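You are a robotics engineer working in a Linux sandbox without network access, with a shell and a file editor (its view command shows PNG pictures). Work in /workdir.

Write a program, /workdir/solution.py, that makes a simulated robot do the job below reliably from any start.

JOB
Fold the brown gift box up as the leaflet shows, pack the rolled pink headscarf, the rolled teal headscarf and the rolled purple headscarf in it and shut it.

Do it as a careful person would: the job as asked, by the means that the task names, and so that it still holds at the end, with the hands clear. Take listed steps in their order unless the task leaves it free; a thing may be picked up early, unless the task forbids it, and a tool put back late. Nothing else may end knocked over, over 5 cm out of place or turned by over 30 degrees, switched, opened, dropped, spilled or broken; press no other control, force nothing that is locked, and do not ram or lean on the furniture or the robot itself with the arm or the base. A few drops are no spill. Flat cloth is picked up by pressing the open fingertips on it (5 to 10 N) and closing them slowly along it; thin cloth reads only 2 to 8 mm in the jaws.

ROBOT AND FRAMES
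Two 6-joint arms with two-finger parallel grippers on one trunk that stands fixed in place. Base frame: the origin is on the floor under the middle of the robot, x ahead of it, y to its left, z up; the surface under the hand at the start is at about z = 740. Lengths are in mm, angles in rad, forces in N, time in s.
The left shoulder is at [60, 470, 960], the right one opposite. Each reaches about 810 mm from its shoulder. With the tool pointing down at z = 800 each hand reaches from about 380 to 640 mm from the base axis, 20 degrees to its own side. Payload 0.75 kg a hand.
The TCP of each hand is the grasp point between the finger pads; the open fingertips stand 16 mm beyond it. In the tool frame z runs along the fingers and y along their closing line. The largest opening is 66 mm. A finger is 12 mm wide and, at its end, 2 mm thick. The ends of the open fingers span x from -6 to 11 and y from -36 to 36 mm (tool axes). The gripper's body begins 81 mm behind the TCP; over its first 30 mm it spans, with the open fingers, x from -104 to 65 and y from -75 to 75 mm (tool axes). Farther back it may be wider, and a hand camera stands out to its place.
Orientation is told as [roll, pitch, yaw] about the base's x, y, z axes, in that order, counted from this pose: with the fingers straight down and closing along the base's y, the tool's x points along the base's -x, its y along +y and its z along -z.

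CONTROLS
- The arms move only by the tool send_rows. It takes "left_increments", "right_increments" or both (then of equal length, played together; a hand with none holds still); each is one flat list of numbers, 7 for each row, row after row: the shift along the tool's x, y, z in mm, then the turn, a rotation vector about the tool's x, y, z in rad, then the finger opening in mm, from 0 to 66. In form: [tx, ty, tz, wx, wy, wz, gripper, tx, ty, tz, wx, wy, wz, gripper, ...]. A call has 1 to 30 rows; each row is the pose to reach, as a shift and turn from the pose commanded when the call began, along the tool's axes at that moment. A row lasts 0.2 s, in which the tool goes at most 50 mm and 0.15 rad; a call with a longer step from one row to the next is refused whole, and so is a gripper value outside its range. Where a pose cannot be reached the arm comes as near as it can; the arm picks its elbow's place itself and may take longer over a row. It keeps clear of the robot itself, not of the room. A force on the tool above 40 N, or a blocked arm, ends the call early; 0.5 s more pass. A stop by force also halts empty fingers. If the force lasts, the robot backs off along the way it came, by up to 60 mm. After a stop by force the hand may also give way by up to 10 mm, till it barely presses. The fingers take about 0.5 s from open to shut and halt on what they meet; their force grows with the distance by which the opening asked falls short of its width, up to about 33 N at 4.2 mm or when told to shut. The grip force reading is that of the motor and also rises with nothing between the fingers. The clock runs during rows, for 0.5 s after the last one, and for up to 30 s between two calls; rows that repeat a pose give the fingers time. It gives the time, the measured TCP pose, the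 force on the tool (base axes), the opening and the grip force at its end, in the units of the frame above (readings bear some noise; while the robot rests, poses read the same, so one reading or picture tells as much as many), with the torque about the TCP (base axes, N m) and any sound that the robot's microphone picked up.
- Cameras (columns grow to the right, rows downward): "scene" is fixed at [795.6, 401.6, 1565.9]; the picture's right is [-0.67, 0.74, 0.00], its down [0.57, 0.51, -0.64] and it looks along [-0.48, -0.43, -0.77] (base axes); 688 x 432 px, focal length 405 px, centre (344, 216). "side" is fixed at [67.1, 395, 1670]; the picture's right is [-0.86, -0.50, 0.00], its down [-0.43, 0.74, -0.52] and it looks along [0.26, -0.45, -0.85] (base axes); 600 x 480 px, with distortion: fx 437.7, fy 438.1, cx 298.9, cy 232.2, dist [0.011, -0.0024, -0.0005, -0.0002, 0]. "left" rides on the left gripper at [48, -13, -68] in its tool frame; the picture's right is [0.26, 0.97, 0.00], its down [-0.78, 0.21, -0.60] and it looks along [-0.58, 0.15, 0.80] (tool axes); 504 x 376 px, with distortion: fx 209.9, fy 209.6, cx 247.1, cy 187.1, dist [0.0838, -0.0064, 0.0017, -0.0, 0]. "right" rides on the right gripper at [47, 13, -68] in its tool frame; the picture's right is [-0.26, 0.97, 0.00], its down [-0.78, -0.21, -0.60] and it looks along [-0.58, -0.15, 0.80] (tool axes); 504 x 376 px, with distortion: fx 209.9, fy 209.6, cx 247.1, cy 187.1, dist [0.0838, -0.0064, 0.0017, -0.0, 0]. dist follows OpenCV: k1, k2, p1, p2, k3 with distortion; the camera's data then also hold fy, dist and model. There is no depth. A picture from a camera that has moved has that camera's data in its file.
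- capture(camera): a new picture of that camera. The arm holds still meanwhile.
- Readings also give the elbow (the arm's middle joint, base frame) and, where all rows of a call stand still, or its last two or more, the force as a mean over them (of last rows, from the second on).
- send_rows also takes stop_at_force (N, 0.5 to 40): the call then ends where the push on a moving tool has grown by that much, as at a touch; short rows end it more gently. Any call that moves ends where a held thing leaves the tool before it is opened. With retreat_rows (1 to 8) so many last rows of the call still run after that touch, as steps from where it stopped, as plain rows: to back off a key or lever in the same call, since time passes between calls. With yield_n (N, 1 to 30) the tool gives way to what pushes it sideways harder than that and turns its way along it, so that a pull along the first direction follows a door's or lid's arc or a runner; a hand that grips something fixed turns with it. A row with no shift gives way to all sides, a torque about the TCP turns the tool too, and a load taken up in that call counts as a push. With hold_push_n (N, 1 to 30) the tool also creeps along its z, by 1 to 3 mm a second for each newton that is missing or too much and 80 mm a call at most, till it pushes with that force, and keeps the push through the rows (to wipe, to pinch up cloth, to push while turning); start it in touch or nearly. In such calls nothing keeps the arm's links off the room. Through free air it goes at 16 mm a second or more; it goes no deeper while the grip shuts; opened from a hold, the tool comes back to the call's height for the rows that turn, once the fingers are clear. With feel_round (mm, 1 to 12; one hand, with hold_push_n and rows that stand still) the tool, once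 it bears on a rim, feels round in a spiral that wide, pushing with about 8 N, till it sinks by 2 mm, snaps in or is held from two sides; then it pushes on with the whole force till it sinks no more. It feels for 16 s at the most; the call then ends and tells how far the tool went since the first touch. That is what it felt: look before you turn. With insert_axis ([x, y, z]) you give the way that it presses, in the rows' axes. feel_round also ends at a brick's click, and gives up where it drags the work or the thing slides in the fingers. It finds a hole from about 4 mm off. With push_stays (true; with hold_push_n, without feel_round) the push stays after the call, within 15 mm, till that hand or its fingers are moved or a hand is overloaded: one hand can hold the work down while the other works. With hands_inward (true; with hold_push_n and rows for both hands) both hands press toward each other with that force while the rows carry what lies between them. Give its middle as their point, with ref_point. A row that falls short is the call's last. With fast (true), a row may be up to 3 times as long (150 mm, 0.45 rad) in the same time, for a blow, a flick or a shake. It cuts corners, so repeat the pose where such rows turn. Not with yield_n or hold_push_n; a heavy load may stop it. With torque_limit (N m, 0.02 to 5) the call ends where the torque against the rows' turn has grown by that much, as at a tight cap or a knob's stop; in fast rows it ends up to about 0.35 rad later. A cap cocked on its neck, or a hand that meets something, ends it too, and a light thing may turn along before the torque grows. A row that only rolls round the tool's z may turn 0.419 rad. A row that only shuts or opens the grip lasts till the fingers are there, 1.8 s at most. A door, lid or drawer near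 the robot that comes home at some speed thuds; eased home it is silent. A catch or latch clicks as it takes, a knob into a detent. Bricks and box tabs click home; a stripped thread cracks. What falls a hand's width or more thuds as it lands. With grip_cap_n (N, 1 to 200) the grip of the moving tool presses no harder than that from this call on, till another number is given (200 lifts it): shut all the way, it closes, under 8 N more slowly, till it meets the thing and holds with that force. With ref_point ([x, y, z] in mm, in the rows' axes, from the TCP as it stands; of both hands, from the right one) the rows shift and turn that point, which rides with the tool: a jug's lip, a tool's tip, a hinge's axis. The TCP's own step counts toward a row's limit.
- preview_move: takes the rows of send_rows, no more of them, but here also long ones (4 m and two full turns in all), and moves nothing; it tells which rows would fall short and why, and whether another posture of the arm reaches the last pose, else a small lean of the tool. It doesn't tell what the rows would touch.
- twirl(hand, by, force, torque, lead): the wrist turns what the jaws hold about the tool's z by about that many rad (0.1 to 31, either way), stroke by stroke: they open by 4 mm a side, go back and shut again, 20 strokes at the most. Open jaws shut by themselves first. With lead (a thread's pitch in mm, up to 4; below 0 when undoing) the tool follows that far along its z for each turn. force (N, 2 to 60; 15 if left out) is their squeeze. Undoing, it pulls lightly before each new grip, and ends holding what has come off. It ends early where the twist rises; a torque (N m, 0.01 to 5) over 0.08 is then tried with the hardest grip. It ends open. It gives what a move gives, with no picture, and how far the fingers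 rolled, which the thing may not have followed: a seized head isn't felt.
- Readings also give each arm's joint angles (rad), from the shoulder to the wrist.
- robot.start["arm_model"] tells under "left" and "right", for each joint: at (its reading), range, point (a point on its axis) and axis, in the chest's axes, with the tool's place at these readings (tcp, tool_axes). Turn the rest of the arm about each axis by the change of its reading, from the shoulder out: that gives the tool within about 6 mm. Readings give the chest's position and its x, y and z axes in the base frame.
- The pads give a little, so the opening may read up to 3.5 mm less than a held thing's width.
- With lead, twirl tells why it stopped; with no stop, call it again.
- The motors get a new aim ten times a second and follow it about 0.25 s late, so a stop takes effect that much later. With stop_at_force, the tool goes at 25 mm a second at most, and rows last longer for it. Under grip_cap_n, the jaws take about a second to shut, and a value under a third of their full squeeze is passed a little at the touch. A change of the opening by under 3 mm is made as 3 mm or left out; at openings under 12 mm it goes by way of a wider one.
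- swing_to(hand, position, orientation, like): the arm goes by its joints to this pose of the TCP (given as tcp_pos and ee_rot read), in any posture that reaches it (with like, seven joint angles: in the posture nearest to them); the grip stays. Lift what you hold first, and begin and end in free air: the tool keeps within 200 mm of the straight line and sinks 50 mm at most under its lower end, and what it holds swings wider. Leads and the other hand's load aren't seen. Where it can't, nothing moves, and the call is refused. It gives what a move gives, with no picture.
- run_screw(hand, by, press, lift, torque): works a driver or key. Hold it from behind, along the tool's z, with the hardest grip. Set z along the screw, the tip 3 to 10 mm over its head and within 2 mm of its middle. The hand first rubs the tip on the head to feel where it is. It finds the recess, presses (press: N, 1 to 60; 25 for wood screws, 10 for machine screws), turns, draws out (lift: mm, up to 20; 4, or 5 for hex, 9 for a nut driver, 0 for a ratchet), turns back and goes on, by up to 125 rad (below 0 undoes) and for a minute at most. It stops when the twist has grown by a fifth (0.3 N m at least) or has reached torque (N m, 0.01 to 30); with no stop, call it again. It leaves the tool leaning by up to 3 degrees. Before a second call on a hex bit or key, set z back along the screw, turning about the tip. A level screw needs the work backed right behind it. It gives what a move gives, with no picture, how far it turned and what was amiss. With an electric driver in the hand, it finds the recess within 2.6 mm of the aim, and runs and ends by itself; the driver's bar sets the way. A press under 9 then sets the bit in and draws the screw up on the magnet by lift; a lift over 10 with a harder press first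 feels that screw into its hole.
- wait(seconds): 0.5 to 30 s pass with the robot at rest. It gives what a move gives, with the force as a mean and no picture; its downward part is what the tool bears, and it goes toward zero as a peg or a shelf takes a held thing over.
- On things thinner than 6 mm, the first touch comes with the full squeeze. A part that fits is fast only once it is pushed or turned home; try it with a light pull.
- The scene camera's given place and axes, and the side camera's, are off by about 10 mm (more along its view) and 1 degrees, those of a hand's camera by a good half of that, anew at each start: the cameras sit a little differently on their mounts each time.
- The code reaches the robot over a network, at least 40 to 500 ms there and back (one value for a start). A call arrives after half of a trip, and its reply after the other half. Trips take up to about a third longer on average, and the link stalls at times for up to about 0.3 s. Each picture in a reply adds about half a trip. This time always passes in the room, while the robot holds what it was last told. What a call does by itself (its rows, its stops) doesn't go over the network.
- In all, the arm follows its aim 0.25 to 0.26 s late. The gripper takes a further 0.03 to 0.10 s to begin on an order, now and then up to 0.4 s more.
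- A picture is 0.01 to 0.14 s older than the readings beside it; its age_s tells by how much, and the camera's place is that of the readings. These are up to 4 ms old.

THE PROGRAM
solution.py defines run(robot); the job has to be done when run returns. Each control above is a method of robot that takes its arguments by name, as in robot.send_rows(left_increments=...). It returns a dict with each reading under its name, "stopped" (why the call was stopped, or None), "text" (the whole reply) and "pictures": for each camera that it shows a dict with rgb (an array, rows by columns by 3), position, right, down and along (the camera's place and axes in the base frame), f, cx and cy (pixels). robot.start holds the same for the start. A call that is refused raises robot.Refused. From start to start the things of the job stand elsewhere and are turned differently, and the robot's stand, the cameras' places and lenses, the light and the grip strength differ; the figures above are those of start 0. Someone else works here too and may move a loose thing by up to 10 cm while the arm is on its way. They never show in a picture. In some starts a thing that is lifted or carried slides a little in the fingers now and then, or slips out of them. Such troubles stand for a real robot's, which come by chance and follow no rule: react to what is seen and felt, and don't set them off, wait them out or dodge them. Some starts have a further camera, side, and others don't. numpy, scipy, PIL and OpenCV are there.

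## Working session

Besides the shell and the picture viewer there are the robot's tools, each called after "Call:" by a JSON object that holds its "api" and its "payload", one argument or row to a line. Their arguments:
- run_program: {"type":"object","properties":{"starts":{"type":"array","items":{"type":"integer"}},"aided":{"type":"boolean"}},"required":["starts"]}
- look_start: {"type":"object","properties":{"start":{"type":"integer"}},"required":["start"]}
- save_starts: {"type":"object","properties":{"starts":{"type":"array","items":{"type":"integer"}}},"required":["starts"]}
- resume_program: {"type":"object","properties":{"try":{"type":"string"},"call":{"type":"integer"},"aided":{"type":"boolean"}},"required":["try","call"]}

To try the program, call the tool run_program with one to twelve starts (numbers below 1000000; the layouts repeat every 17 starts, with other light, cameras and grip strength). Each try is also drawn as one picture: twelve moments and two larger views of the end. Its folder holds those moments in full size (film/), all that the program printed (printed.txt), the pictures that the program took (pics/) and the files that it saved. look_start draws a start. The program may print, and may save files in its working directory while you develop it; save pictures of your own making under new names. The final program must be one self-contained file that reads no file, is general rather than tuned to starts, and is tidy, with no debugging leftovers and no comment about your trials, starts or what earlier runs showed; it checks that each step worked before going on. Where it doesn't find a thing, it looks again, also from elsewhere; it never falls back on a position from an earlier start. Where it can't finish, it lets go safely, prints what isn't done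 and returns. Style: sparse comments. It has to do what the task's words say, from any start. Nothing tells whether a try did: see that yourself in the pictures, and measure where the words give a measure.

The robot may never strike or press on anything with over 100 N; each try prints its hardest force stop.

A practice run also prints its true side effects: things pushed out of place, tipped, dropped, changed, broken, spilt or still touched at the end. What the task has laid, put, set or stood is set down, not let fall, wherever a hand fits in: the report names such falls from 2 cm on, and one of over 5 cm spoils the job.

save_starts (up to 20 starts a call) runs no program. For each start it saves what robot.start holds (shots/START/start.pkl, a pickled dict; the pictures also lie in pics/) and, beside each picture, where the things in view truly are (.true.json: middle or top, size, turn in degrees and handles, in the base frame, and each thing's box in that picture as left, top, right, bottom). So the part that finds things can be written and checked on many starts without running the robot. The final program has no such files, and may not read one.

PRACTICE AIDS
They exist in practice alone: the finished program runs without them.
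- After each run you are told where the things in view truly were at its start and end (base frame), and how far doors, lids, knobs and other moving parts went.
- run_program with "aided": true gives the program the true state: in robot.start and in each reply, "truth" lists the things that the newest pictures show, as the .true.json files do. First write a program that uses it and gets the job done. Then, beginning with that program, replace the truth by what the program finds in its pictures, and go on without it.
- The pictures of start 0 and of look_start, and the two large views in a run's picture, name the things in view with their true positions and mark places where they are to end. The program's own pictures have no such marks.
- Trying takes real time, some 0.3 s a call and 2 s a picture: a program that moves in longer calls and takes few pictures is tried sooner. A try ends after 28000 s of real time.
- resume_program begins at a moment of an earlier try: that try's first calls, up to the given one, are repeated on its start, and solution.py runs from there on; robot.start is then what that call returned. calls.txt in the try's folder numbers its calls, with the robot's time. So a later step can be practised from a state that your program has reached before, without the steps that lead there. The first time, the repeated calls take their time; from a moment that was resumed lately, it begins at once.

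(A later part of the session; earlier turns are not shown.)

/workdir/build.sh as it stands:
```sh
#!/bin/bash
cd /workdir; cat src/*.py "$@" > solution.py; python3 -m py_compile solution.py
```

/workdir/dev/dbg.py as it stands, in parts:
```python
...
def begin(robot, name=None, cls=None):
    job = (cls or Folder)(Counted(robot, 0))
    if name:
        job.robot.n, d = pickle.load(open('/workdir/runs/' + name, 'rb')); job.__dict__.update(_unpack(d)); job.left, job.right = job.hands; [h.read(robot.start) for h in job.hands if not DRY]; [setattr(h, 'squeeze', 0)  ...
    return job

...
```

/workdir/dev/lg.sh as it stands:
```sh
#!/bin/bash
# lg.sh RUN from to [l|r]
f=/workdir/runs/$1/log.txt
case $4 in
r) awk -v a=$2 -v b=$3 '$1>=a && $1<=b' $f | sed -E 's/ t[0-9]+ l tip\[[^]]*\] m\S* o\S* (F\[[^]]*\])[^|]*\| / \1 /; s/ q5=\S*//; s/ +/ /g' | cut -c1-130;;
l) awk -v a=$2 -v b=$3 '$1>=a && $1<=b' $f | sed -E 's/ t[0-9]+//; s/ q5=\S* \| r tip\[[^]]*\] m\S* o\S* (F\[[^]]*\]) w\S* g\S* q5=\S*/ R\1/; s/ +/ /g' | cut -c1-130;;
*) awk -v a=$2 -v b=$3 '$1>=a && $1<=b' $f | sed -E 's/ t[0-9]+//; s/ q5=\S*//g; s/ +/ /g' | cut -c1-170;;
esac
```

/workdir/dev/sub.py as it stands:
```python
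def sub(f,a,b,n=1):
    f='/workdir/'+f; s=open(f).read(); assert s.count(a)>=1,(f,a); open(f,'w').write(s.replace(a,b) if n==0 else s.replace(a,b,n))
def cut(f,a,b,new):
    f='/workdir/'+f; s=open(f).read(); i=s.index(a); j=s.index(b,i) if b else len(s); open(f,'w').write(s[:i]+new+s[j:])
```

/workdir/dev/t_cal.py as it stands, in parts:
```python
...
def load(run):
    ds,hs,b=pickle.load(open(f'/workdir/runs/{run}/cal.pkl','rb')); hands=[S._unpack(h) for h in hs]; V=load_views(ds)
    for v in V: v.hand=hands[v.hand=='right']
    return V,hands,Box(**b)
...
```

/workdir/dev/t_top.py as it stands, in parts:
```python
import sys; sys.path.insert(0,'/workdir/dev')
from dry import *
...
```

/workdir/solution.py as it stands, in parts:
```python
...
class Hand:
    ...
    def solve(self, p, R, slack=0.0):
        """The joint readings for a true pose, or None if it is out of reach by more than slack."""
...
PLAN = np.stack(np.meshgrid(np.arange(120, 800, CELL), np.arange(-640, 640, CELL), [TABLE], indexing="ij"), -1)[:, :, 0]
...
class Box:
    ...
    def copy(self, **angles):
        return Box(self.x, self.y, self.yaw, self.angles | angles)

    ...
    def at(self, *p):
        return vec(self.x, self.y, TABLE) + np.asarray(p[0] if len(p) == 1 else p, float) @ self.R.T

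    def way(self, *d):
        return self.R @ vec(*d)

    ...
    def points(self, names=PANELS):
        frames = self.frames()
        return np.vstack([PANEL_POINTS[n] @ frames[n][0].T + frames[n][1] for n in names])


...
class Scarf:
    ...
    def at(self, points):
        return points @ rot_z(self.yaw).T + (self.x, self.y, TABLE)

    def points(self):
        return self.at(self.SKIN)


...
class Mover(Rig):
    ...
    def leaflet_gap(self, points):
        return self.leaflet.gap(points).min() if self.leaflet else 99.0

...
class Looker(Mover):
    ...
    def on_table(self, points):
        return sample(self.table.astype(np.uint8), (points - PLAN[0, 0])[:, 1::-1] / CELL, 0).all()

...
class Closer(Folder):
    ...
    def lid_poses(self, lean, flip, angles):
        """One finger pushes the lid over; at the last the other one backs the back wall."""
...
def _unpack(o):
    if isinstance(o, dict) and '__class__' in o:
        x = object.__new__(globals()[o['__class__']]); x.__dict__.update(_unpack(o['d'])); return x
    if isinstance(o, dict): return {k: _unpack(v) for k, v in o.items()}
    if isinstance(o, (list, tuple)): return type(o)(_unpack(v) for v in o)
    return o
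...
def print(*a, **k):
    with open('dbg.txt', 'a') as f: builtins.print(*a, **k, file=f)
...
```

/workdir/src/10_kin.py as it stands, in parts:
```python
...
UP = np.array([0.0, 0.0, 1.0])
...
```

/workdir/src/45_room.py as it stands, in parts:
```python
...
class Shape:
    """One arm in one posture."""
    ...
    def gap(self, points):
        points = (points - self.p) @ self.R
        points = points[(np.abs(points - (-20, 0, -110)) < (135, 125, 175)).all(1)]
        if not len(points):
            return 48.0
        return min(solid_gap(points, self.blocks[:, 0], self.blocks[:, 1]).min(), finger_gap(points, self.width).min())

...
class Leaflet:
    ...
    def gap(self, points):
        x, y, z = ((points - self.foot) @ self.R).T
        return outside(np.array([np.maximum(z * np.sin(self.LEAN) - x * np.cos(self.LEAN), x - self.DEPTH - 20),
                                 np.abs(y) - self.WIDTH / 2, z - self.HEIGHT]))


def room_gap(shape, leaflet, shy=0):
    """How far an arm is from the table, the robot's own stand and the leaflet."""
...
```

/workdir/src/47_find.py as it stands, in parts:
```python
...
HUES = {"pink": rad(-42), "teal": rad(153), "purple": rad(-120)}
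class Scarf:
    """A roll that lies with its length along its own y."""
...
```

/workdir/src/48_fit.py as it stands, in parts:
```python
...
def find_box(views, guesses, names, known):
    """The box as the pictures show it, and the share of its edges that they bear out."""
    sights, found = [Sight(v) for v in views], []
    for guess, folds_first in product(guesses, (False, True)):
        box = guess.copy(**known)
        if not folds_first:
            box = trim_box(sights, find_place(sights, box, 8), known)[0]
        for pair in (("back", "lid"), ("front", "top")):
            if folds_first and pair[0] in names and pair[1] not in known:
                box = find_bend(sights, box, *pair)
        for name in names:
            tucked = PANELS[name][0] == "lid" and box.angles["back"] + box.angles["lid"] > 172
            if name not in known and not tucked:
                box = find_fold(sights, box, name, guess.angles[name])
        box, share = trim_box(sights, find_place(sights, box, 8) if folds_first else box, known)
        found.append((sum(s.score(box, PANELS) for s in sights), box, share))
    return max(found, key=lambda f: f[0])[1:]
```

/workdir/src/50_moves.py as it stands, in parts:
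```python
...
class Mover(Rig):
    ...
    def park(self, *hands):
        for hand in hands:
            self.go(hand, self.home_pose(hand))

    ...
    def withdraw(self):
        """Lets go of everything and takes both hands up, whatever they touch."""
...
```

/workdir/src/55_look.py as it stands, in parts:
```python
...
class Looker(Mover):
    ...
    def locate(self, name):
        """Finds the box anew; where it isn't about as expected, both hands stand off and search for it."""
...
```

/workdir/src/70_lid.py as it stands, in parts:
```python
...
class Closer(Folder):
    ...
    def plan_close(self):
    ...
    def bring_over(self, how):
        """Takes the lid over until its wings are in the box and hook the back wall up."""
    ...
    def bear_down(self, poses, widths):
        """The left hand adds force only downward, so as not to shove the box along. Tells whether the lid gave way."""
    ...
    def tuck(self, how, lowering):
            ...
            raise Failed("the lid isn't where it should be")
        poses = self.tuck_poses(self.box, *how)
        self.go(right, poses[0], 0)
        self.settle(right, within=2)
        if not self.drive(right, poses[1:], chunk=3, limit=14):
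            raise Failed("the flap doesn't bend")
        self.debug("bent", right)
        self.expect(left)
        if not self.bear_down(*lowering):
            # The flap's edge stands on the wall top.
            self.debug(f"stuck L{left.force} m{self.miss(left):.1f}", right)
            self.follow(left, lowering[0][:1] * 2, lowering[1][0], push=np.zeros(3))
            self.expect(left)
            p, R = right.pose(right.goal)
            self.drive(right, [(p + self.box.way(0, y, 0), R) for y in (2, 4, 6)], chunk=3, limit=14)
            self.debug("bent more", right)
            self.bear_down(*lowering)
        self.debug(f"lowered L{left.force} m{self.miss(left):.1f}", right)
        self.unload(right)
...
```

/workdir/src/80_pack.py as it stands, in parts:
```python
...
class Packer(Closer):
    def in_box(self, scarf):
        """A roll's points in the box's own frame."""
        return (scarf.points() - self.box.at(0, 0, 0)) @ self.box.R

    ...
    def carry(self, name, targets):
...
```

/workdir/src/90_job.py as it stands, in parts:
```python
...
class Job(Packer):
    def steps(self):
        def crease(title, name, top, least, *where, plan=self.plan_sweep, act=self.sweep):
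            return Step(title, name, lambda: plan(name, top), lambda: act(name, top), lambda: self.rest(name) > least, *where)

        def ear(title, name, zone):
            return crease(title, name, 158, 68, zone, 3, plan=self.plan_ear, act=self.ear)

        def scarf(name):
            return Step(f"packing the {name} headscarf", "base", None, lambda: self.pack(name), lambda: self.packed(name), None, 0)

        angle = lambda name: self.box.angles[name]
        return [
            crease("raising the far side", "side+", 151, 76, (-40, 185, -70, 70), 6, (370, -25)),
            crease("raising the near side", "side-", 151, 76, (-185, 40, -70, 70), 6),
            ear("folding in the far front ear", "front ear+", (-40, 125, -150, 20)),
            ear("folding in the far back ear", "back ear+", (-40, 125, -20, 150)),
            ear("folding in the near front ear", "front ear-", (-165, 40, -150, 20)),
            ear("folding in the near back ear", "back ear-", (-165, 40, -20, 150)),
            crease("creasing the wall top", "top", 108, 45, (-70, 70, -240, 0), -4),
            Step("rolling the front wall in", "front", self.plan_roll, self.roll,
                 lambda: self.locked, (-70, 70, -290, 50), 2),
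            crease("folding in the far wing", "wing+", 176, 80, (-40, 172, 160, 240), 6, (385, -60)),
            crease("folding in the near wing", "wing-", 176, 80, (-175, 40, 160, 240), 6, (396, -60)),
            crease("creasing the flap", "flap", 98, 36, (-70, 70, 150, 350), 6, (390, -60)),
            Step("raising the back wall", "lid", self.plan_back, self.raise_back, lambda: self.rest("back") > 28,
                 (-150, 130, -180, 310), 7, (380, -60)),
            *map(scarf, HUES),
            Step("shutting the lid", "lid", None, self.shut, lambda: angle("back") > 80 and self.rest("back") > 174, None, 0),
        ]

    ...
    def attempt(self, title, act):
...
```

```bash
cd /workdir; sed -n '/MARK s11/,/MARK s12/p' runs/069_start82/dbg.txt | cut -c1-330; dev/lg.sh 069_start82 1024 1038; echo; dev/lg.sh 069_start74 1332 1349 r; echo; dev/lg.sh 069_start82 1283 1296 r; dev/lg.sh 069_start74 1280 1306 r; sed -n '/MARK s7/,/MARK s8/p' runs/069_start74/dbg.txt | cut -c1-200 | tail -14
```

```text
MARK s11 970
  988 dragged to [380. -65.   4.] lag [ 1.8 -2.7 -1.   3.8] [385.0, -74.0] 6.0  {}
 L1004 base 3v 0.62 [ 8.  -4.4  2. ] {'back ear-': 78}  err [0.6 1.  0.1] 
  1011 back 11 [ 0.  -0.3 -0.9] (0, 1) (30, 10) [-0.   0.3 -0.9] w36.0/36 g0 F[-1.5 -1.1 19.2] [384.0, -71.0] 6.0  {}
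  1017 gripped w2.1/1 g24 F[-0.4 -1.9 -0.6] d[0.2 0.3] H[-2.5 -1.3 20. ] [384.0, -71.0] 6.0  {'wing-': 90.8}
  1022 hoisted w2.1/1 g24 F[-4.1  5.9 -3.3] d[1.5 0.5] H[ 1.8 -3.2 18.4] [385.0, -70.0] 5.0  {'back ear+': 86.7, 'back': 58.2, 'lid': 1.9, 'back ear-': 86.7}
 L1032 lid 2v 0.68 [-0.7 -1.2 -0.6] {'back': 16, 'lid': 0, 'flap': 48}  err [-0.2 -0.1  0. ] 
  TROUBLE 1033 ['head pan, tilt: [-0.143, 0.97]', 'stops so far: 1, the hardest at 40 N', 'stopped in row 26 (left hand): the force on the tool passed its limit at 40 N (the readings are from after the stop); the commanded pose is now the me']
raising the back wall: stopped in row 26 (left hand): the force on the tool passed its limit at 40 N (the readings are from after the stop); the commanded pose is now the measured one
 L1053 lid 3v 0.66 [0.1 0.6 0. ] {'back': 16, 'lid': 0, 'flap': 48, 'back ear-': 82}  err [0.9 0.6 0.1] 
  1060 back 11 [ 0.  -0.3 -0.9] (0, 1) (30, 10) [-0.   0.3 -0.9] w36.0/36 g0 F[-2.5 -2.1 17.3] [384.0, -70.0] 5.0  {}
  1068 up w9.4/9 g0 F[-2.3  3.4  0.6] d[0.1 0.4] H[-1.7 -4.2 15.4] [384.0, -70.0] 5.0  {'lid': 16.0, 'back ear+': 89.2, 'back': 85.9}
 L1084 lid 3v 0.67 [ 0.5 -0.4  0.3] {'back': 33, 'lid': 11, 'flap': 46}  err [1.  0.4 0.3] 
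MARK s12 1085
1024 l tip[279.2 108.7 820.1] m3.9 o5 F[0.2 0.7 1. ] w30.1 g0 | r tip[417.5 -49.9 745.4] m2.1 o24 F[ 2.3 -2.8 18.7] w36.0 g0 
1025 l tip[279.5 108.9 820.1] m0.3 o10 F[ 1. -1.9 0.1] w30.1 g0 | r tip[417.5 -49.9 745.4] m2.1 o24 F[ 3. -2.8 18.2] w36.0 g0 
1026 l tip[279.8 110.2 869. ] m49.0 o18 F[-0.2 0.2 -0.9] w30.1 g0 | r tip[417.5 -49.9 745.4] m2.1 o24 F[ 3.3 -2.7 17.4] w36.0 g0 
1027 l tip[388. 151.9 929.8] m131.3 o16 F[ 1.1 -0.8 -1.1] w66.1 g0 | r tip[417.5 -49.9 745.4] m2.1 o24 F[ 1.5 -4. 17.9] w36.0 g1 
1028 l tip[383.3 149.5 929. ] m1.2 o12 F[ 2.8 -2.6 -0.3] w66.1 g0 | r tip[417.5 -49.9 745.4] m2.1 o24 F[ 2.1 -3.2 18.3] w36.0 g0 
1030 l tip[295.5 101.6 928.7] m109.3 o11 F[ 2.3 -3. 0. ] w66.1 g0 | r tip[417.3 -50.4 745.2] m1.6 o24 F[ 1.2 -2.7 19.4] w36.0 g0 
1031 l tip[295.3 102.4 925.6] m3.8 o10 F[-2.1 2.9 0.4] w66.1 g0 | r tip[417.3 -50.4 745.2] m1.6 o24 F[ 1.6 -2.9 17.6] w36.0 g0 
1033 l tip[374.7 228.1 775.2] m223.6 o18 F[-1.5 2.5 6.8] w7.3 g0 | r tip[417.6 -50.4 744.6] m2.0 o24 F[-2.2 -2.7 6.4] w36.0 g0 stopped in row 26 (left hand): the force on
1034 l tip[374.4 227.9 775.5] m0.5 o0 F[-0.8 1.1 7.9] w7.3 g0 | r tip[417.3 -50.5 744.6] m1.7 o24 F[-2.1 -2. 3.4] w36.0 g0 
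1035 l tip[374.4 227.9 775.5] m0.5 o0 F[ 0. -0.1 8.3] w7.3 g0 | r tip[417.1 -50.3 744.6] m0.3 o0 F[-0.8 -0.7 6.3] w36.0 g0 
1036 l tip[374.4 227.9 775.5] m0.0 o0 F[-0.1 -0.3 7.8] w7.3 g0 | r tip[417.1 -50.3 744.6] m0.3 o0 F[-0.9 -0.4 8. ] w36.0 g0 
1037 l tip[374.4 227.9 775.5] m0.0 o0 F[-0.7 0.1 8.4] w7.3 g0 | r tip[417.1 -50.3 744.6] m0.0 o0 F[-0.3 0. 7.6] w36.0 g0 
1038 l tip[374.1 227.8 775.4] m0.4 o8 F[-2.2 -0.7 3.3] w7.3 g0 | r tip[417.1 -50.3 744.6] m0.0 o0 F[-0.9 -1.1 8.7] w36.0 g0 

1332 F[ 0.7 -2.6 0.4] r tip[ 378.8 -134.7 815.6] m302.7 o10 F[-2.7 -0.6 0. ] w0.0 g26 
1333 F[ 0.7 -2.5 -0.7] r tip[ 376.3 -134.2 819.5] m1.7 o15 F[ 2.8 1.8 -1.8] w0.0 g25 
1335 F[ 1.1 -2.2 0.4] r tip[ 377.8 -133.9 795.9] m24.8 o9 F[-2.6 -2.6 4.4] w0.0 g26 
1336 F[ 0.8 -1.4 0.2] r tip[ 376.2 -139.4 789.9] m9.2 o3 F[ 0.9 -1.1 3.9] w0.0 g26 
1337 F[ 1.5 -3.2 -0.6] r tip[ 369.9 -148.6 768.6] m33.8 o5 F[ 1. -0.9 1.1] w0.0 g26 
1338 F[ 0.5 -2.2 -0.2] r tip[ 364.3 -154.6 756.2] m49.0 o4 F[0.7 0.9 0.4] w0.0 g25 
1340 F[ 0.3 -0.5 0.9] r tip[ 363.6 -154.9 755.8] m49.7 o4 F[-0.7 0.3 1.6] w0.0 g26 
1341 F[-1.5 2.3 0.7] r tip[ 363.6 -155.1 754.8] m50.7 o5 F[ 0.2 -1.2 0.6] w0.0 g26 
1342 F[-2.4 1.4 1.9] r tip[ 363.1 -153.9 754.8] m50.3 o6 F[0.6 0.1 0.5] w0.0 g26 
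1343 F[-2.2 3. 0.6] r tip[ 362.8 -154. 754.6] m50.7 o6 F[0.2 0.1 0.3] w0.0 g26 
1344 F[ 0.3 1.2 -1.6] r tip[ 361.3 -152.9 754.2] m51.1 o6 F[-0.3 -0.7 2. ] w0.0 g26 
1345 F[-2.2 3.2 0.6] r tip[ 362.2 -152.9 753.6] m51.1 o6 F[ 0.7 -0.4 0.3] w0.0 g26 
1347 F[-2.5 3.5 0.7] r tip[ 361.7 -153.5 753.5] m0.9 o12 F[-2.4 -1.3 0.7] w0.0 g26 
1348 F[-2.2 3.8 1.2] r tip[ 361.4 -153.8 755.6] m2.7 o16 F[ 1.5 0. -1.8] w0.0 g26 
1349 F[-1.8 2.1 0.5] r tip[ 359.7 -204.7 765.3] m52.0 o14 F[ 3. 0.9 -2. ] w0.0 g26 

1283 F[-0.5 0.8 2.4] r tip[ 398.5 -177.2 835.8] m163.2 o4 F[ 0.2 -0.1 0.4] w0.0 g18 
1284 F[-0.6 2.2 2.3] r tip[ 394. -178.3 834.7] m2.9 o12 F[-0.5 -1.7 -0.8] w0.0 g18 
1285 F[0.5 2.3 2.9] r tip[ 397. -176.2 836. ] m1.6 o12 F[-0.4 -0.9 -0.2] w0.0 g18 
1286 F[0.3 2.4 2.6] r tip[ 396.6 -153.9 823.1] m25.8 o13 F[-2.9 -2.8 0.9] w0.0 g18 
1287 F[1.7 4.4 4.1] r tip[ 395.8 -146.6 810.3] m14.0 o14 F[-2.9 -4.6 0.8] w0.0 g18 
1288 F[0. 4.1 2.7] r tip[ 393. -137.8 800.3] m12.7 o16 F[-2.5 -3. 1.4] w0.0 g18 
1289 F[0. 1.7 1.8] r tip[ 392.1 -132.8 795.8] m6.8 o13 F[ 1. -2.4 1.6] w0.0 g18 
1290 F[-1.8 1.7 3.2] r tip[ 388.3 -135. 795.7] m3.0 o20 F[ 3.4 -1.1 -2.1] w0.0 g18 
1292 F[-4.4 4.1 6.1] r tip[ 387.7 -135.3 795.4] m3.0 o20 F[ 2.5 -1.2 -3.3] w0.0 g18 
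1293 F[-5.3 7.2 9.4] r tip[ 387.7 -135.6 796.2] m3.2 o20 F[ 3.6 -2.8 -4.6] w0.0 g19 
1294 F[-3.7 3.2 10.8] r tip[ 386.6 -136.2 795.6] m4.0 o21 F[ 2.9 -2.7 -3.4] w0.0 g18 
1295 F[-1.3 1.7 7.5] r tip[ 386. -135.5 795.6] m3.6 o20 F[ 2.2 -2.5 -0.8] w0.0 g18 
1280 F[0.3 0.5 3.7] r tip[ 368.6 -173.3 821.5] m4.3 o15 F[-0.7 -0.3 -0.2] w0.0 g26 
1281 F[0.4 0.5 3.1] r tip[ 374. -177. 821.9] m2.5 o16 F[ 0.5 -0.4 0. ] w0.0 g26 
1282 F[1.2 0.9 2.1] r tip[ 370.4 -174.6 821.6] m2.2 o14 F[ 0. -1. -0.7] w0.0 g26 
1283 F[1.1 0.6 3.5] r tip[ 372.7 -176.4 822.1] m1.2 o15 F[ 0.1 -0.1 -1.1] w0.0 g26 
1284 F[ 0.9 -0.4 3.2] r tip[ 372.2 -151.7 808. ] m27.7 o14 F[-2.1 -4. -0.5] w0.0 g25 
1285 F[2.8 3.1 3.6] r tip[ 373.1 -142. 798.1] m14.2 o15 F[-3. -4.4 1.1] w0.0 g26 
1286 F[1.9 4.9 6.3] r tip[ 374.1 -133. 793.1] m9.6 o18 F[-4.1 -4.8 -0.2] w0.0 g26 
1287 F[2.7 3.9 6.9] r tip[ 375.5 -122.9 793.3] m6.1 o18 F[-3.7 -5.4 -0.7] w0.0 g26 
1289 F[-0.1 1.9 6.2] r tip[ 376.3 -121.4 794.5] m1.8 o16 F[-3.4 -4.5 -0.6] w0.0 g26 
1290 F[-2.9 6.8 11.4] r tip[ 375.9 -121.5 794.4] m2.0 o17 F[-3. -6.2 -1.9] w0.0 g25 
1291 F[-4.8 9.6 17.7] r tip[ 376.4 -123.3 791.9] m5.0 o20 F[-2.8 -7.3 -3.6] w0.0 g26 
1292 F[-6. 10.4 22.7] r tip[ 377.3 -125.4 790.8] m7.2 o22 F[-2.8 -9.5 -3.7] w0.0 g25 
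1294 F[0.7 3. 8.1] r tip[ 377.2 -125. 790.9] m6.8 o21 F[-2.3 -6.2 -2.5] w0.0 g26 
1295 F[1.6 9.1 8.5] r tip[ 377. -123.6 791.2] m6.0 o26 F[ -6.2 -10.8 -0.1] w0.0 g26 
1296 F[ 2.5 15.5 11.4] r tip[ 378. -122.8 792.6] m8.7 o37 F[ -8.2 -18.3 -0.7] w0.0 g26 
1298 F[-3.2 8.8 10.5] r tip[ 380.9 -119.3 795.9] m6.9 o32 F[ -4.4 -12.5 -1.1] w0.0 g25 
1299 F[-3.9 10.9 11.9] r tip[ 380.9 -119.3 795.9] m6.9 o32 F[ -3.6 -12.7 -0.9] w0.0 g25 
1300 F[-2.3 13. 16. ] r tip[ 383.3 -119.5 796.6] m8.9 o32 F[ -3.4 -13. -2.2] w0.0 g25 
1301 F[-3.9 14.5 21.6] r tip[ 384.1 -120.4 796.5] m10.1 o33 F[ -3.1 -14. -2.8] w0.0 g26 
1302 F[-4.5 14.9 24.4] r tip[ 384.4 -120.1 796.8] m10.2 o33 F[ -2.3 -14.4 -3.8] w0.0 g26 
1304 F[2.5 0.5 8.7] r tip[ 383.3 -129.5 798.8] m9.7 o16 F[ 1.4 2.4 -1. ] w0.0 g26 
1305 F[1.9 1. 5.8] r tip[ 383.3 -129.5 798.8] m1.2 o16 F[ 2.8 2.2 -0.2] w0.0 g26 
1306 F[1.7 1.5 5.5] r tip[ 378.6 -178.4 830.9] m59.0 o12 F[ 2.8 1.9 -1.7] w0.0 g26 
  622 pried tips [-25.1  81.8  21.7  34.6] w66.0/66 g0 F[ 2.5 -3.7 -4.6] d[-1.1 -0.2] H[ 2.6  5.8 25.1] [400.0, -24.0] 1.0  {'front': 59.9, 'front ear+': 81.0}
 L629 front 2v 0.58 [ 1.1 -1.1 -0.1] {'front': 28}  err [0.9 0.2 0.2] 
  636 roll [ 0  0 -1] 0 w66.0/66 g0 F[-2.4 -1.4  1.2] d[-0.3  0.2] H[ 2.1 -0.4 27.3] [400.0, -24.0] 1.0  {}
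  TROUBLE 672 ['stopped in row 1 (right hand): the held thing left the tool; the commanded pose is now the measured one']
  TROUBLE 674 ['stopped in row 1 (right hand): the held thing left the tool; the commanded pose is now the measured one']
  678 rolled tips [-26.2  25.6   2.6  29.4] w28.6/28 g2 F[ 0.1 -0.9  3.1] d[-0.2 -0.8] H[ 2.9 -2.2 14.5] [399.0, -24.0] 1.0  {'top': 97.3, 'inner': 46.2, 'front': 90.3, 'front ear+': 89.8, 'front ear-
  687 squeezed tips [-10.1  12.7   3.1  15.9] w13.2/0 g33 F[-4.7 -6.5  3.4] d[0.9 1.7] H[ 1.5  3.1 19.3] [402.0, -22.0] 2.0  {'inner': 109.4, 'top': 70.6, 'back ear+': 82.6, 'side-': 89.5}
  689 down 0 0 tips [-9.3 13.4  0.1 14.6] w9.0/0 g33 F[ 0.9  2.4 -2.2] d[0.5 1.6] H[ 2.1  1.5 16.5] [402.0, -22.0] 2.0  {'side+': 89.3}
  691 down 12 0 tips [-9.6 12.6 -0.  13.8] w9.2/0 g33 F[ 0.  -1.5 15.7] d[0.9 1.7] H[ 1.8  0.3 16.4] [402.0, -22.0] 2.0  {}
  693 down 18 2 tips [-9.9 11.1  3.2 14.2] w13.0/0 g31 F[-2.3 -6.9 21.6] d[0.9 1.7] H[ 1.6  1.4 16.7] [402.0, -22.0] 2.0  {'inner': 100.8, 'top': 79.6}
  TROUBLE 695 ['stops so far: 1, the hardest at 40 N', 'stopped in row 2 (left hand): the force on the tool passed its limit at 40 N (the readings are from after the stop); the commanded pose is now t
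rolling the front wall in: stopped in row 2 (left hand): the force on the tool passed its limit at 40 N (the readings are from after the stop); the commanded pose is now the measured one
 L715 front 3v 0.66 [1.2 2.8 1.4] {'front': 88, 'top': 81, 'inner': 98, 'side+': 89, 'front ear+': 90, 'side-': 89, 'front ear-': 90}  err [-0.5  1.   0.4] 
MARK s8 716
```

```bash
cd /workdir; dev/lg.sh 069_start74 684 702; cat > /tmp/g.py <<'E'
import sys,pickle; sys.path.insert(0,'/workdir')
from solution import *
np.set_printoptions(precision=1,suppress=True)
for n in (1004,1032,1053,1084):
    d=pickle.load(open(f'/workdir/runs/069_start82/loc{n}.pkl','rb')); print(n,d[5]['pink'],{k:v['centre'] for k,v in d[4].items() if 'pink' in k})
n,d=pickle.load(open('/workdir/runs/069_start82/s12.pkl','rb'))
from solution import _unpack
j=object.__new__(Job); j.__dict__.update(_unpack(d)); j.left,j.right=j.hands
j.box=j.box.copy(back=16,lid=0)
poses,w=j.lid_poses(0,1,[13,20]); p=poses[0][0]+j.box.way(0,46,0),poses[0][1]
q=j.left.solve(*p); s=Shape(j.left,q,6)
print(p[0], s.gap(j.scarves['pink'].points()), s.gap(j.box.points()), room_gap(s,j.leaflet), s.body[:,2].min())
low=s.body[s.body[:,2]<775]; print((low-j.box.at(0,0,0))@j.box.R)
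print(s.forearm)
E
python3 /tmp/g.py; sed -n 1,58p src/45_room.py
```

```text
684 l tip[398.9 15.7 747.7] m0.7 o35 F[ 1.6 -1.4 16.5] w35.6 g0 | r tip[397.2 -88.6 751.3] m4.5 o11 F[-5.6 -6.4 8.6] w31.7 g6 
685 l tip[399.9 15.3 748.2] m1.6 o46 F[ 3.8 4.1 17.4] w35.6 g0 | r tip[397.6 -88.1 751.8] m3.1 o14 F[-7.7 -5.5 9.2] w31.7 g6 
686 l tip[401.3 17.2 748.4] m3.6 o36 F[ 1.5 3.1 19.3] w35.4 g0 | r tip[401.4 -94.9 754.3] m8.0 o8 F[-4.7 -6.5 3.4] w13.2 g33 
688 l tip[400.9 17.1 748.5] m3.2 o36 F[ 2.1 1.5 16.5] w35.4 g0 | r tip[401.5 -93.8 754. ] m8.9 o11 F[ 0.9 2.4 -2.2] w9.0 g33 
690 l tip[401.3 17.2 748.4] m3.6 o36 F[ 1.8 0.3 16.4] w35.4 g0 | r tip[402.1 -93.6 753.2] m8.7 o25 F[ 0. -1.5 15.7] w9.2 g33 
692 l tip[401.3 17.2 748.4] m3.6 o36 F[ 1.6 1.4 16.7] w35.4 g0 | r tip[401.8 -95. 752.6] m10.0 o30 F[-2.3 -6.9 21.6] w13.0 g31 
694 l tip[401.6 17.7 748.5] m4.1 o37 F[-0.3 4.5 20. ] w35.2 g0 | r tip[401.4 -94. 756.8] m4.4 o11 F[-1.9 -3.2 -0.5] w11.7 g26 
695 l tip[401.4 17.2 749. ] m3.8 o37 F[-0.7 0.8 1.2] w35.6 g0 | r tip[401.9 -93.4 758.8] m6.6 o31 F[-0.2 0.6 0.1] w24.4 g0 stopped in row 2 (left hand): the force on the 
696 l tip[401.8 17.3 748.9] m0.4 o0 F[-0.2 0.5 5.7] w35.6 g0 | r tip[401.9 -93.4 758.8] m6.6 o31 F[ 0.4 0.2 -1.1] w24.4 g0 
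697 l tip[401.8 17.2 749. ] m0.5 o0 F[-0.2 1. 5.1] w35.6 g0 | r tip[400.4 -95.3 752.7] m6.9 o7 F[-1.3 -0.4 0.6] w24.4 g0 
698 l tip[401.8 17.2 749. ] m0.0 o0 F[-1.3 1.7 6.3] w35.6 g0 | r tip[400.4 -95.3 752.7] m6.9 o7 F[-0.4 -0.1 1.1] w24.4 g0 
699 l tip[401.4 17.1 749.1] m0.4 o0 F[-1.6 1.8 6.4] w35.6 g0 | r tip[398.7 -97.4 747.2] m6.5 o6 F[-1.3 -2.4 1.8] w24.4 g0 
700 l tip[401.4 17.2 749. ] m0.5 o0 F[-3.1 2.5 6.5] w35.6 g0 | r tip[398. -98.3 747.4] m6.9 o15 F[-1.3 -2.7 0.9] w24.4 g0 
701 l tip[400.6 17.4 748. ] m1.7 o2 F[-2. 2.2 6.4] w35.6 g0 | r tip[394.9 -90.5 810. ] m63.3 o25 F[ 0.8 0.2 -1.4] w24.4 g0 
702 l tip[401.1 17.4 748. ] m1.3 o14 F[-0.7 0.3 1.1] w35.6 g0 | r tip[394.9 -90.5 810. ] m4.1 o25 F[-0.5 -0.4 -1.9] w24.4 g0 


# ---------------------------------------------------------------- clearance

def outside(d):
    """Signed distance from a block, given how far a point is beyond its three pairs of faces."""
    return np.sqrt((np.maximum(d, 0) ** 2).sum(0)) + np.minimum(d.max(0), 0)


def solid_gap(points, low, high):
    """Signed distance from each point to the nearest of some upright blocks."""
    points = points.T[:, None]
    return outside(np.maximum(low.T[..., None] - points, points - high.T[..., None])).min(0)


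def skin(low, high, step=22):
    """Points on a block's edges."""
    axes = [np.linspace(a, b, int((b - a) / step) + 2) for a, b in zip(low, high)]
    grid = np.stack(np.meshgrid(*axes), -1).reshape(-1, 3)
    return grid[((grid == low) | (grid == high)).sum(1) >= 2]


BODY = np.array([[(-26, -77, -104), (26, 77, -79)], [(-106, -33, -137), (30, 33, -81)],
                 [(25, -28, -100), (66, 28, -58)], [(-42, -42, -240), (42, 42, -135)]], float)
CARGO = np.array([[(-52, -22, -20), (57, 22, 22)]], float)
BODY_SKIN = np.vstack([skin(*block) for block in BODY])
PLATE = np.array([[(-300, -600, 780), (170, 600, 840)], [(-20, 390, 840), (140, 550, 1000)],
                  [(-20, -550, 840), (140, -390, 1000)]], float)


FINGER_EDGES = np.vstack([finger_corners(0, s, d)[4:] for s in (-1, 1) for d in range(0, 70, 2)])
FINGER_SKIN = np.vstack([finger_corners(0, s, d)[4:] for s in (-1, 1) for d in (0, 15, 30, 48, 65)])


def opened(points, width):
    return points + np.sign(points) * (0, width / 2, 0)


def finger_gap(points, width):
    """Signed distance from points in the tool frame to the tapering fingers."""
    x, y, d = points[:, 0], np.abs(points[:, 1]) - width / 2, TIP_Z - points[:, 2]
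    along = np.clip(d, 0, 97)
    wide = np.minimum(along, 70)
    return outside(np.array([0.95 * np.maximum(-2.3 - 0.32 * wide - x, x - 7.6 - 0.237 * wide), np.maximum(-d, d - 97),
                             np.maximum(0.22 + 0.082 * along - y, 0.95 * (y - np.minimum(2.3 + 0.348 * along, 75 - width / 2)))]))


class Shape:
    """One arm in one posture."""

    def __init__(self, hand, q, width):
        self.p, self.R = hand.pose(q)
        self.width, self.blocks = width, np.vstack([BODY, CARGO]) if hand.laden else BODY
        elbow, wrist, _ = hand.chain(q)
        self.forearm = hand.shoulder + wrist + np.arange(7)[:, None] / 6 * (elbow - wrist)
        self.body = self.p + BODY_SKIN @ self.R.T
        self.fingers = self.p + opened(FINGER_SKIN, width) @ self.R.T
```

```bash
cd /workdir; cat dbg.txt | cut -c1-200; rm dbg.txt
```

```text
1004 {'x': 347.54167584655266, 'y': 352.47380758360777, 'yaw': np.float64(-1.1001193458715663)} {'rolled pink headscarf': [344.0, 351.0, 752.0]}
1032 {'x': 347.54167584655266, 'y': 352.47380758360777, 'yaw': np.float64(-1.1001193458715663)} {'rolled pink headscarf': [344.0, 351.0, 752.0]}
1053 {'x': 347.54167584655266, 'y': 352.47380758360777, 'yaw': np.float64(-1.1001193458715663)} {'rolled pink headscarf': [355.0, 338.0, 752.0]}
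1084 {'x': 347.54167584655266, 'y': 352.47380758360777, 'yaw': np.float64(-1.1001193458715663)} {'rolled pink headscarf': [359.0, 272.0, 752.0]}
[361.  233.5 770.9] 3.1223824859107756 46.729229031371396 3.1741770426092444 753.1741770426092
[[ 28.6 401.3  28.9]
 [-23.4 401.3  28.9]
 [ 28.6 432.8  27.5]
 [ 28.6 422.6  20.3]
 [ 28.6 412.4  13.2]
 [ 11.3 432.8  27.5]
 [ 11.3 412.4  13.2]
 [ -6.1 432.8  27.5]
 [ -6.1 412.4  13.2]
 [-23.4 432.8  27.5]
 [-23.4 422.6  20.3]
 [-23.4 412.4  13.2]]
[[ 346.   398.5  885.4]
 [ 333.5  401.6  933.7]
 [ 321.   404.7  982. ]
 [ 308.5  407.9 1030.3]
 [ 295.9  411.  1078.6]
 [ 283.4  414.1 1127. ]
 [ 270.9  417.2 1175.3]]
```

```bash
cd /workdir; cat > /tmp/g.py <<'E'
import sys,pickle,glob,builtins; sys.path.insert(0,'/workdir')
from solution import *
from solution import _unpack
print=builtins.print
for f in sorted(glob.glob('/workdir/runs/0[56]*/s12.pkl')):
    n,d=pickle.load(open(f,'rb')); d=_unpack(d)
    if d.get('table') is None: continue
    j=object.__new__(Job); j.__dict__.update(d)
    ok=[(x,y) for x in range(300,541,30) for y in range(440,521,20) if j.on_table(Scarf(x,y,np.pi/2).at(Scarf.SKIN*(2,1.4,0))) and j.leaflet_gap(Scarf(x,y,np.pi/2).points())>70]
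    T=PLAN[j.table]; s=j.scarves['pink']
    print(f.split('/')[-2], int(f.split('start')[1].split('/')[0])%17, len(ok), T[:,1].min(), T[:,1].max(), s and np.round([s.x,s.y,57*s.yaw]), round(j.box.x),round(j.box.y))
E
python3 /tmp/g.py; grep -n "def find_table" -A22 src/47_find.py; grep -n "^PLAN\|^CELL" src/*.py
```

```text
050_start1 1 40 -632.0 628.0 [451. 361. -87.] 395 -68
054_start6 6 45 -632.0 628.0 [366. 355. -42.] 384 -70
055_start19 2 45 -632.0 628.0 [445. 391.  31.] 394 -68
055_start22 5 43 -632.0 628.0 [301. 508.  12.] 396 -62
055_start26 9 45 -632.0 628.0 [300. 379.  89.] 392 -64
055_start28 11 41 -632.0 628.0 [247. 398.  27.] 394 -68
055_start29 12 45 -632.0 628.0 [360. 519.   0.] 377 -82
055_start31 14 45 -632.0 628.0 [395. 423.  86.] 346 -100
060_start44 10 29 -632.0 628.0 [364. 503.  85.] 397 -64
060_start47 13 45 -632.0 628.0 [389. 360. -89.] 396 -64
060_start49 15 24 -632.0 628.0 [489. 420. -15.] 395 -71
060_start50 16 44 -632.0 628.0 [388. 360.  88.] 387 -78
060_start51 0 45 -632.0 628.0 [387. 358. -89.] 400 -61
060_start52 1 40 -632.0 628.0 [481. 359. -89.] 393 -73
069_start74 6 39 -632.0 628.0 [301. 361.  89.] 384 -67
069_start82 14 45 -632.0 628.0 [363. 273. -58.] 388 -69
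140:def find_table(views, things):
141-    """The plan's cells that the pictures show as plain table, or that lie under the things' points."""
142-    votes = 0
143-    for view in views:
144-        level, plain = view.seen(view.red, PLAN), view.seen(np.abs(view.tint), PLAN) < 0.07
145-        usual = np.median(level[plain & (level > 0)])
146-        votes = votes + (level > 0) * np.where(plain & (level < usual + 0.13) & (level > usual - 0.45), 1, -1)
147-    gap = cKDTree(things[:, :2]).query(PLAN[..., :2])[0]
148-    return binary_closing(votes > 0, iterations=2) | (gap < 40) & (PLAN[..., 0] > things[:, 0].min() - 10)
src/30_view.py:5:CELL = 4.0
src/30_view.py:6:PLAN = np.stack(np.meshgrid(np.arange(120, 800, CELL), np.arange(-640, 640, CELL), [TABLE], indexing="ij"), -1)[:, :, 0]
```

```bash
cd /workdir; cat > /tmp/e.py <<'E'
import sys; sys.path.insert(0,'/workdir/dev')
from sub import *
f='src/70_lid.py'
sub(f,'''        if not self.bear_down(*lowering):
            # The flap's edge stands on the wall top.
''','''        if not self.bear_down(*lowering) and right.force @ self.box.way(0, -1, 0) < 7.5:
            # The lid doesn't bear on the finger, so the flap's edge stands on the wall top.
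''')
sub('src/90_job.py','(-150, 130, -180, 310)','(-150, 130, -180, 430)')
sub('src/48_fit.py','box.angles["back"] + box.angles["lid"] > 172','box.angles["back"] + box.angles["lid"] > (172 if name == "flap" else 140)')
E
python3 /tmp/e.py
cat > dev/exp_scen.py <<'E'
RESUME, SCEN = '069_start74/s15.pkl', 'short'
import builtins
def print(*a, **k):
    with open('dbg.txt', 'a') as f: builtins.print(*a, **k, file=f)
def run(robot):
    job = begin(robot, RESUME, Job)
    step = job.steps()[-1]
    if SCEN in ('short', 'deep'):
        tp = Closer.tuck_poses; dy = -9 if SCEN == 'short' else 5
        def poses(s, box, *how):
            P = tp(s, box, *how)
            if job.setbacks > 1: return P
            last = P[-1][0] + box.way(0, dy, 0), P[-1][1]
            return [p for p in P[:-1] if (p[0] - last[0]) @ box.way(0, 1, 0) < -2] + [last]
        Closer.tuck_poses = poses
    if SCEN == 'repack':
        for n in HUES:
            x = job.in_box(job.scarves[n])[:, 0].mean()
            job.attempt('shift', lambda: job.carry(n, [(0, Scarf(*job.box.at(x, -10, 0)[:2], job.box.yaw))]))
            print(n, job.scarves[n] and job.in_box(job.scarves[n]).mean(0))
        score, work, hold, tuck = job.plan_close(); job.hold(hold, 20); job.attempt('over', lambda: job.bring_over(work.how)); job.withdraw(); job.locate('lid')
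        job.setbacks = 1; job.attempt('shut', job.shut); job.locate('lid')
        if step.done(): job.park(*job.hands); return
    try: job.work(step)
    except Failed as e: print('GIVE UP', step.title, e)
    job.park(*job.hands)
E
./build.sh dev/dbg.py dev/exp_scen.py
```

```text
(no output)
```

Call:
{"api": "resume_program", "payload": {
  "try": "069_start74",
  "call": 1217,
  "aided": true
}}

```text
start 74: the program ran to its end; ended at 2370 s after 71 calls; force stops 1, the hardest at 40 N; side effects: none; picture: runs/070_start74/film.png
truly, at the start (base frame, mm): brown gift box middle [347.0, -21.0, 741.0], turned 36.0 degrees; rolled pink headscarf middle [308.0, 334.0, 752.0], turned -133.0 degrees; brown gift box inside top [346.0, -20.0, 743.0], turned 36.0 degrees; rolled teal headscarf middle [433.0, -248.0, 752.0], turned -76.0 degrees; rolled purple headscarf middle [351.0, -356.0, 752.0], turned -145.0 degrees; brown gift box back wall middle [292.0, 57.0, 741.0], turned to -0.0 degrees (shut 90.0, open 0.0); brown gift box right back ear middle [390.0, 126.0, 741.0], turned to 0.0 degrees (shut 90.0, open 0.0); brown gift box right side middle [446.0, 49.0, 741.0], turned to 0.0 degrees (shut 90.0, open 0.0); brown gift box lid middle [239.0, 130.0, 741.0], turned to -0.0 degrees (shut 90.0, open 0.0); brown gift box right lid wing middle [327.0, 197.0, 741.0], turned to 0.0 degrees (shut 90.0, open 0.0); brown gift box left back ear middle [194.0, -14.0, 741.0], turned to 0.0 degrees (shut 90.0, open 0.0); brown gift box front wall middle [403.0, -99.0, 741.0], turned to -0.0 degrees (shut 90.0, open 0.0); brown gift box right front ear middle [502.0, -30.0, 741.0], turned to -0.0 degrees (shut 90.0, open 0.0); brown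 gift box left side middle [249.0, -92.0, 741.0], turned to 0.0 degrees (shut 90.0, open 0.0); brown gift box left lid wing middle [148.0, 68.0, 741.0], turned to 0.0 degrees (shut 90.0, open 0.0); brown gift box lid flap middle [189.0, 200.0, 741.0], turned to 0.0 degrees (shut 90.0, open 0.0)
truly, at the end (base frame, mm): brown gift box middle [386.0, -69.0, 741.0], turned -5.0 degrees; rolled pink headscarf middle [333.0, -61.0, 755.0], turned -6.0 degrees; brown gift box inside top [386.0, -67.0, 743.0], turned -5.0 degrees; rolled teal headscarf middle [441.0, -71.0, 755.0], turned 172.0 degrees; rolled purple headscarf middle [387.0, -68.0, 755.0], turned 174.0 degrees; brown gift box wall top middle [380.0, -137.0, 790.0], turned to 80.3 degrees (shut 90.0, open 0.0); brown gift box left front ear middle [313.0, -132.0, 766.0], turned to 89.6 degrees (shut 90.0, open 0.0); brown gift box front wall middle [380.0, -141.0, 766.0], turned to 89.5 degrees (shut 90.0, open 0.0); brown gift box inner wall middle [381.0, -133.0, 767.0], turned to 98.7 degrees (shut 90.0, open 0.0); brown gift box lid flap middle [381.0, -129.0, 768.0], turned to 86.3 degrees (shut 90.0, open 0.0); brown gift box right front ear middle [448.0, -143.0, 766.0], turned to 89.6 degrees (shut 90.0, open 0.0); brown gift box lid middle [387.0, -62.0, 789.0], turned to 93.4 degrees (shut 90.0, open 0.0); brown gift box left side middle [290.0, -61.0, 766.0], turned to 89.3 degrees (shut 90.0, open 0.0); brown gift box left lid wing middle [295.0, -57.0, 770.0], turned to 90.6 degrees (shut 90.0, open 0.0); brown gift box right lid wing middle [478.0, -72.0, 770.0], turned to 90.0 degrees (shut 90.0, open 0.0); brown gift box right side middle [483.0, -77.0, 766.0], turned to 89.3 degrees (shut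 90.0, open 0.0)
truly, parts that move: brown gift box back wall turns from 90 (shut) to 0 (open) degrees: -0 at the start, -0.1 to 90.6 on the way, 87.4 at the end; brown gift box right back ear turns from 90 (shut) to 0 (open) degrees: 0 at the start, -23.1 to 156.6 on the way, 89.5 at the end; brown gift box right side turns from 90 (shut) to 0 (open) degrees: 0 at the start, 0 to 145.4 on the way, 89.3 at the end; brown gift box lid turns from 90 (shut) to 0 (open) degrees: -0 at the start, -0.4 to 93.4 on the way, 93.4 at the end; brown gift box right lid wing turns from 90 (shut) to 0 (open) degrees: 0 at the start, 0 to 172 on the way, 90 at the end; brown gift box left back ear turns from 90 (shut) to 0 (open) degrees: 0 at the start, -33.1 to 150.7 on the way, 89.5 at the end; brown gift box front wall turns from 90 (shut) to 0 (open) degrees: -0 at the start, -0 to 91.9 on the way, 89.5 at the end; brown gift box right front ear turns from 90 (shut) to 0 (open) degrees: -0 at the start, -23.1 to 154.2 on the way, 89.6 at the end
```

```bash
cd /workdir; cut -c1-200 runs/070_start74/dbg.txt; dev/lg.sh 070_start74 1226 1238 l
```

```text
  1225 close 10 (0, 1) [ 0.  -0.7 -0.7] (0, -1) w0.0/0 g25 F[ 2.1  3.8 17.3] [385.0, -63.0] -5.0  {}
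  1237 over 5.8 w51.7/52 g0 F[-6.  11.9 10.9] d[-0.1 -0.9] H[ 2.3 -1.  19.5] [384.0, -63.0] -5.0  {'back': 90.6, 'lid': 59.4, 'back ear+': 90.1, 'back ear-': 90.1}
 L1246 lid 2v 0.58 [ 2.4 -0.4  0.3] {'back': 91, 'lid': 62, 'flap': 43}  err [-0.5  1.   0.3] {'back ear+': (84, 90), 'back ear-': (83, 90)}
  1251 bent w0.0/0 g26 F[-4.2 -6.4 -0.4] d[-0.8 -1.7] H[2.4 5.4 5.2] [386.0, -66.0] -5.0  {'flap': 93.1}
  1256 lowered L[2.2 0.3 7.2] m6.0 w0.0/0 g25 F[-2.2 -3.2  0.4] d[-1.1 -0.2] H[2.2 0.3 7.2] [387.0, -69.0] -5.0  {'flap': 90.9, 'back': 86.8, 'lid': 86.9}
 L1265 lid 2v 0.55 [ 0.8 -2.1  0.2] {'back': 87, 'lid': 88, 'flap': 90, 'back ear-': 79}  err [-0.6  0.7  0.3] {'back ear+': (82, 89), 'back ear-': (79, 89)}
  1272 pressed m5.3 w62.7/63 g2 F[-0.4 -0.7  4.5] [386.0, -69.0] -5.0  {'lid': 93.2, 'flap': 86.5}
 L1286 lid 3v 0.64 [ 0.5 -0.8  0.1] {'back': 87, 'lid': 91, 'flap': 88}  err [-0.  -0.2  0.4] {'back ear+': (84, 90), 'back ear-': (83, 90)}
1226 l tip[409.6 193.5 836.9] m252.4 o3 F[-0.2 -0.2 0.3] w6.4 g0 RF[ 2.2 3.3 18.6] 
1227 l tip[400.8 147.2 836.4] m45.5 o11 F[-1.8 1.1 0.7] w6.4 g0 RF[ 1.4 2.8 19.6] 
1228 l tip[399.3 112.6 870.1] m46.5 o20 F[ 0. 0.2 -1. ] w6.4 g0 RF[ 1.9 -0.5 18.2] 
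1229 l tip[394.5 59.7 892. ] m58.1 o12 F[-3.1 2.5 -0.1] w6.4 g0 RF[ 2. 1.7 19.9] 
1230 l tip[388.3 5.2 897.2] m55.4 o13 F[-2.6 3.2 0.5] w6.4 g0 RF[ 4.5 0.1 19.5] 
1231 l tip[386.7 -6.7 886.8] m14.6 o14 F[-2.5 3.1 0.7] w6.4 g0 RF[ 2.6 0.5 19.5] 
1232 l tip[387.9 -4.9 831.5] m58.8 o5 F[0.5 1.2 3.1] w66.0 g0 RF[ 3.5 -1.2 19.9] 
1233 l tip[390.4 -3.2 805.6] m26.3 o10 F[-1.4 3.2 3.8] w66.0 g0 RF[ 1.6 0.6 19.1] 
1234 l tip[389.3 -11.6 799.7] m10.3 o13 F[-7.8 13. 10. ] w51.9 g0 RF[ 3.5 -2.7 19.2] 
1235 l tip[389.2 -11.9 799.7] m5.1 o15 F[-8.5 16.6 11.9] w51.7 g0 RF[ 6.3 -7.1 18.7] 
1236 l tip[389.3 -11.7 799.5] m5.2 o13 F[-6. 11.9 10.9] w51.7 g0 RF[ 2.3 -1. 19.5] 
1238 l tip[390.3 -13.2 800. ] m5.1 o11 F[-3.9 9.1 8. ] w52.1 g0 RF[-0.7 -2.4 4.1] 
```

```bash
cd /workdir; sed -i "1s/'short'/'repack'/; s/dy = -9 if/dy = -15 if/" dev/exp_scen.py; ./build.sh dev/dbg.py dev/exp_scen.py
```

```text
(no output)
```

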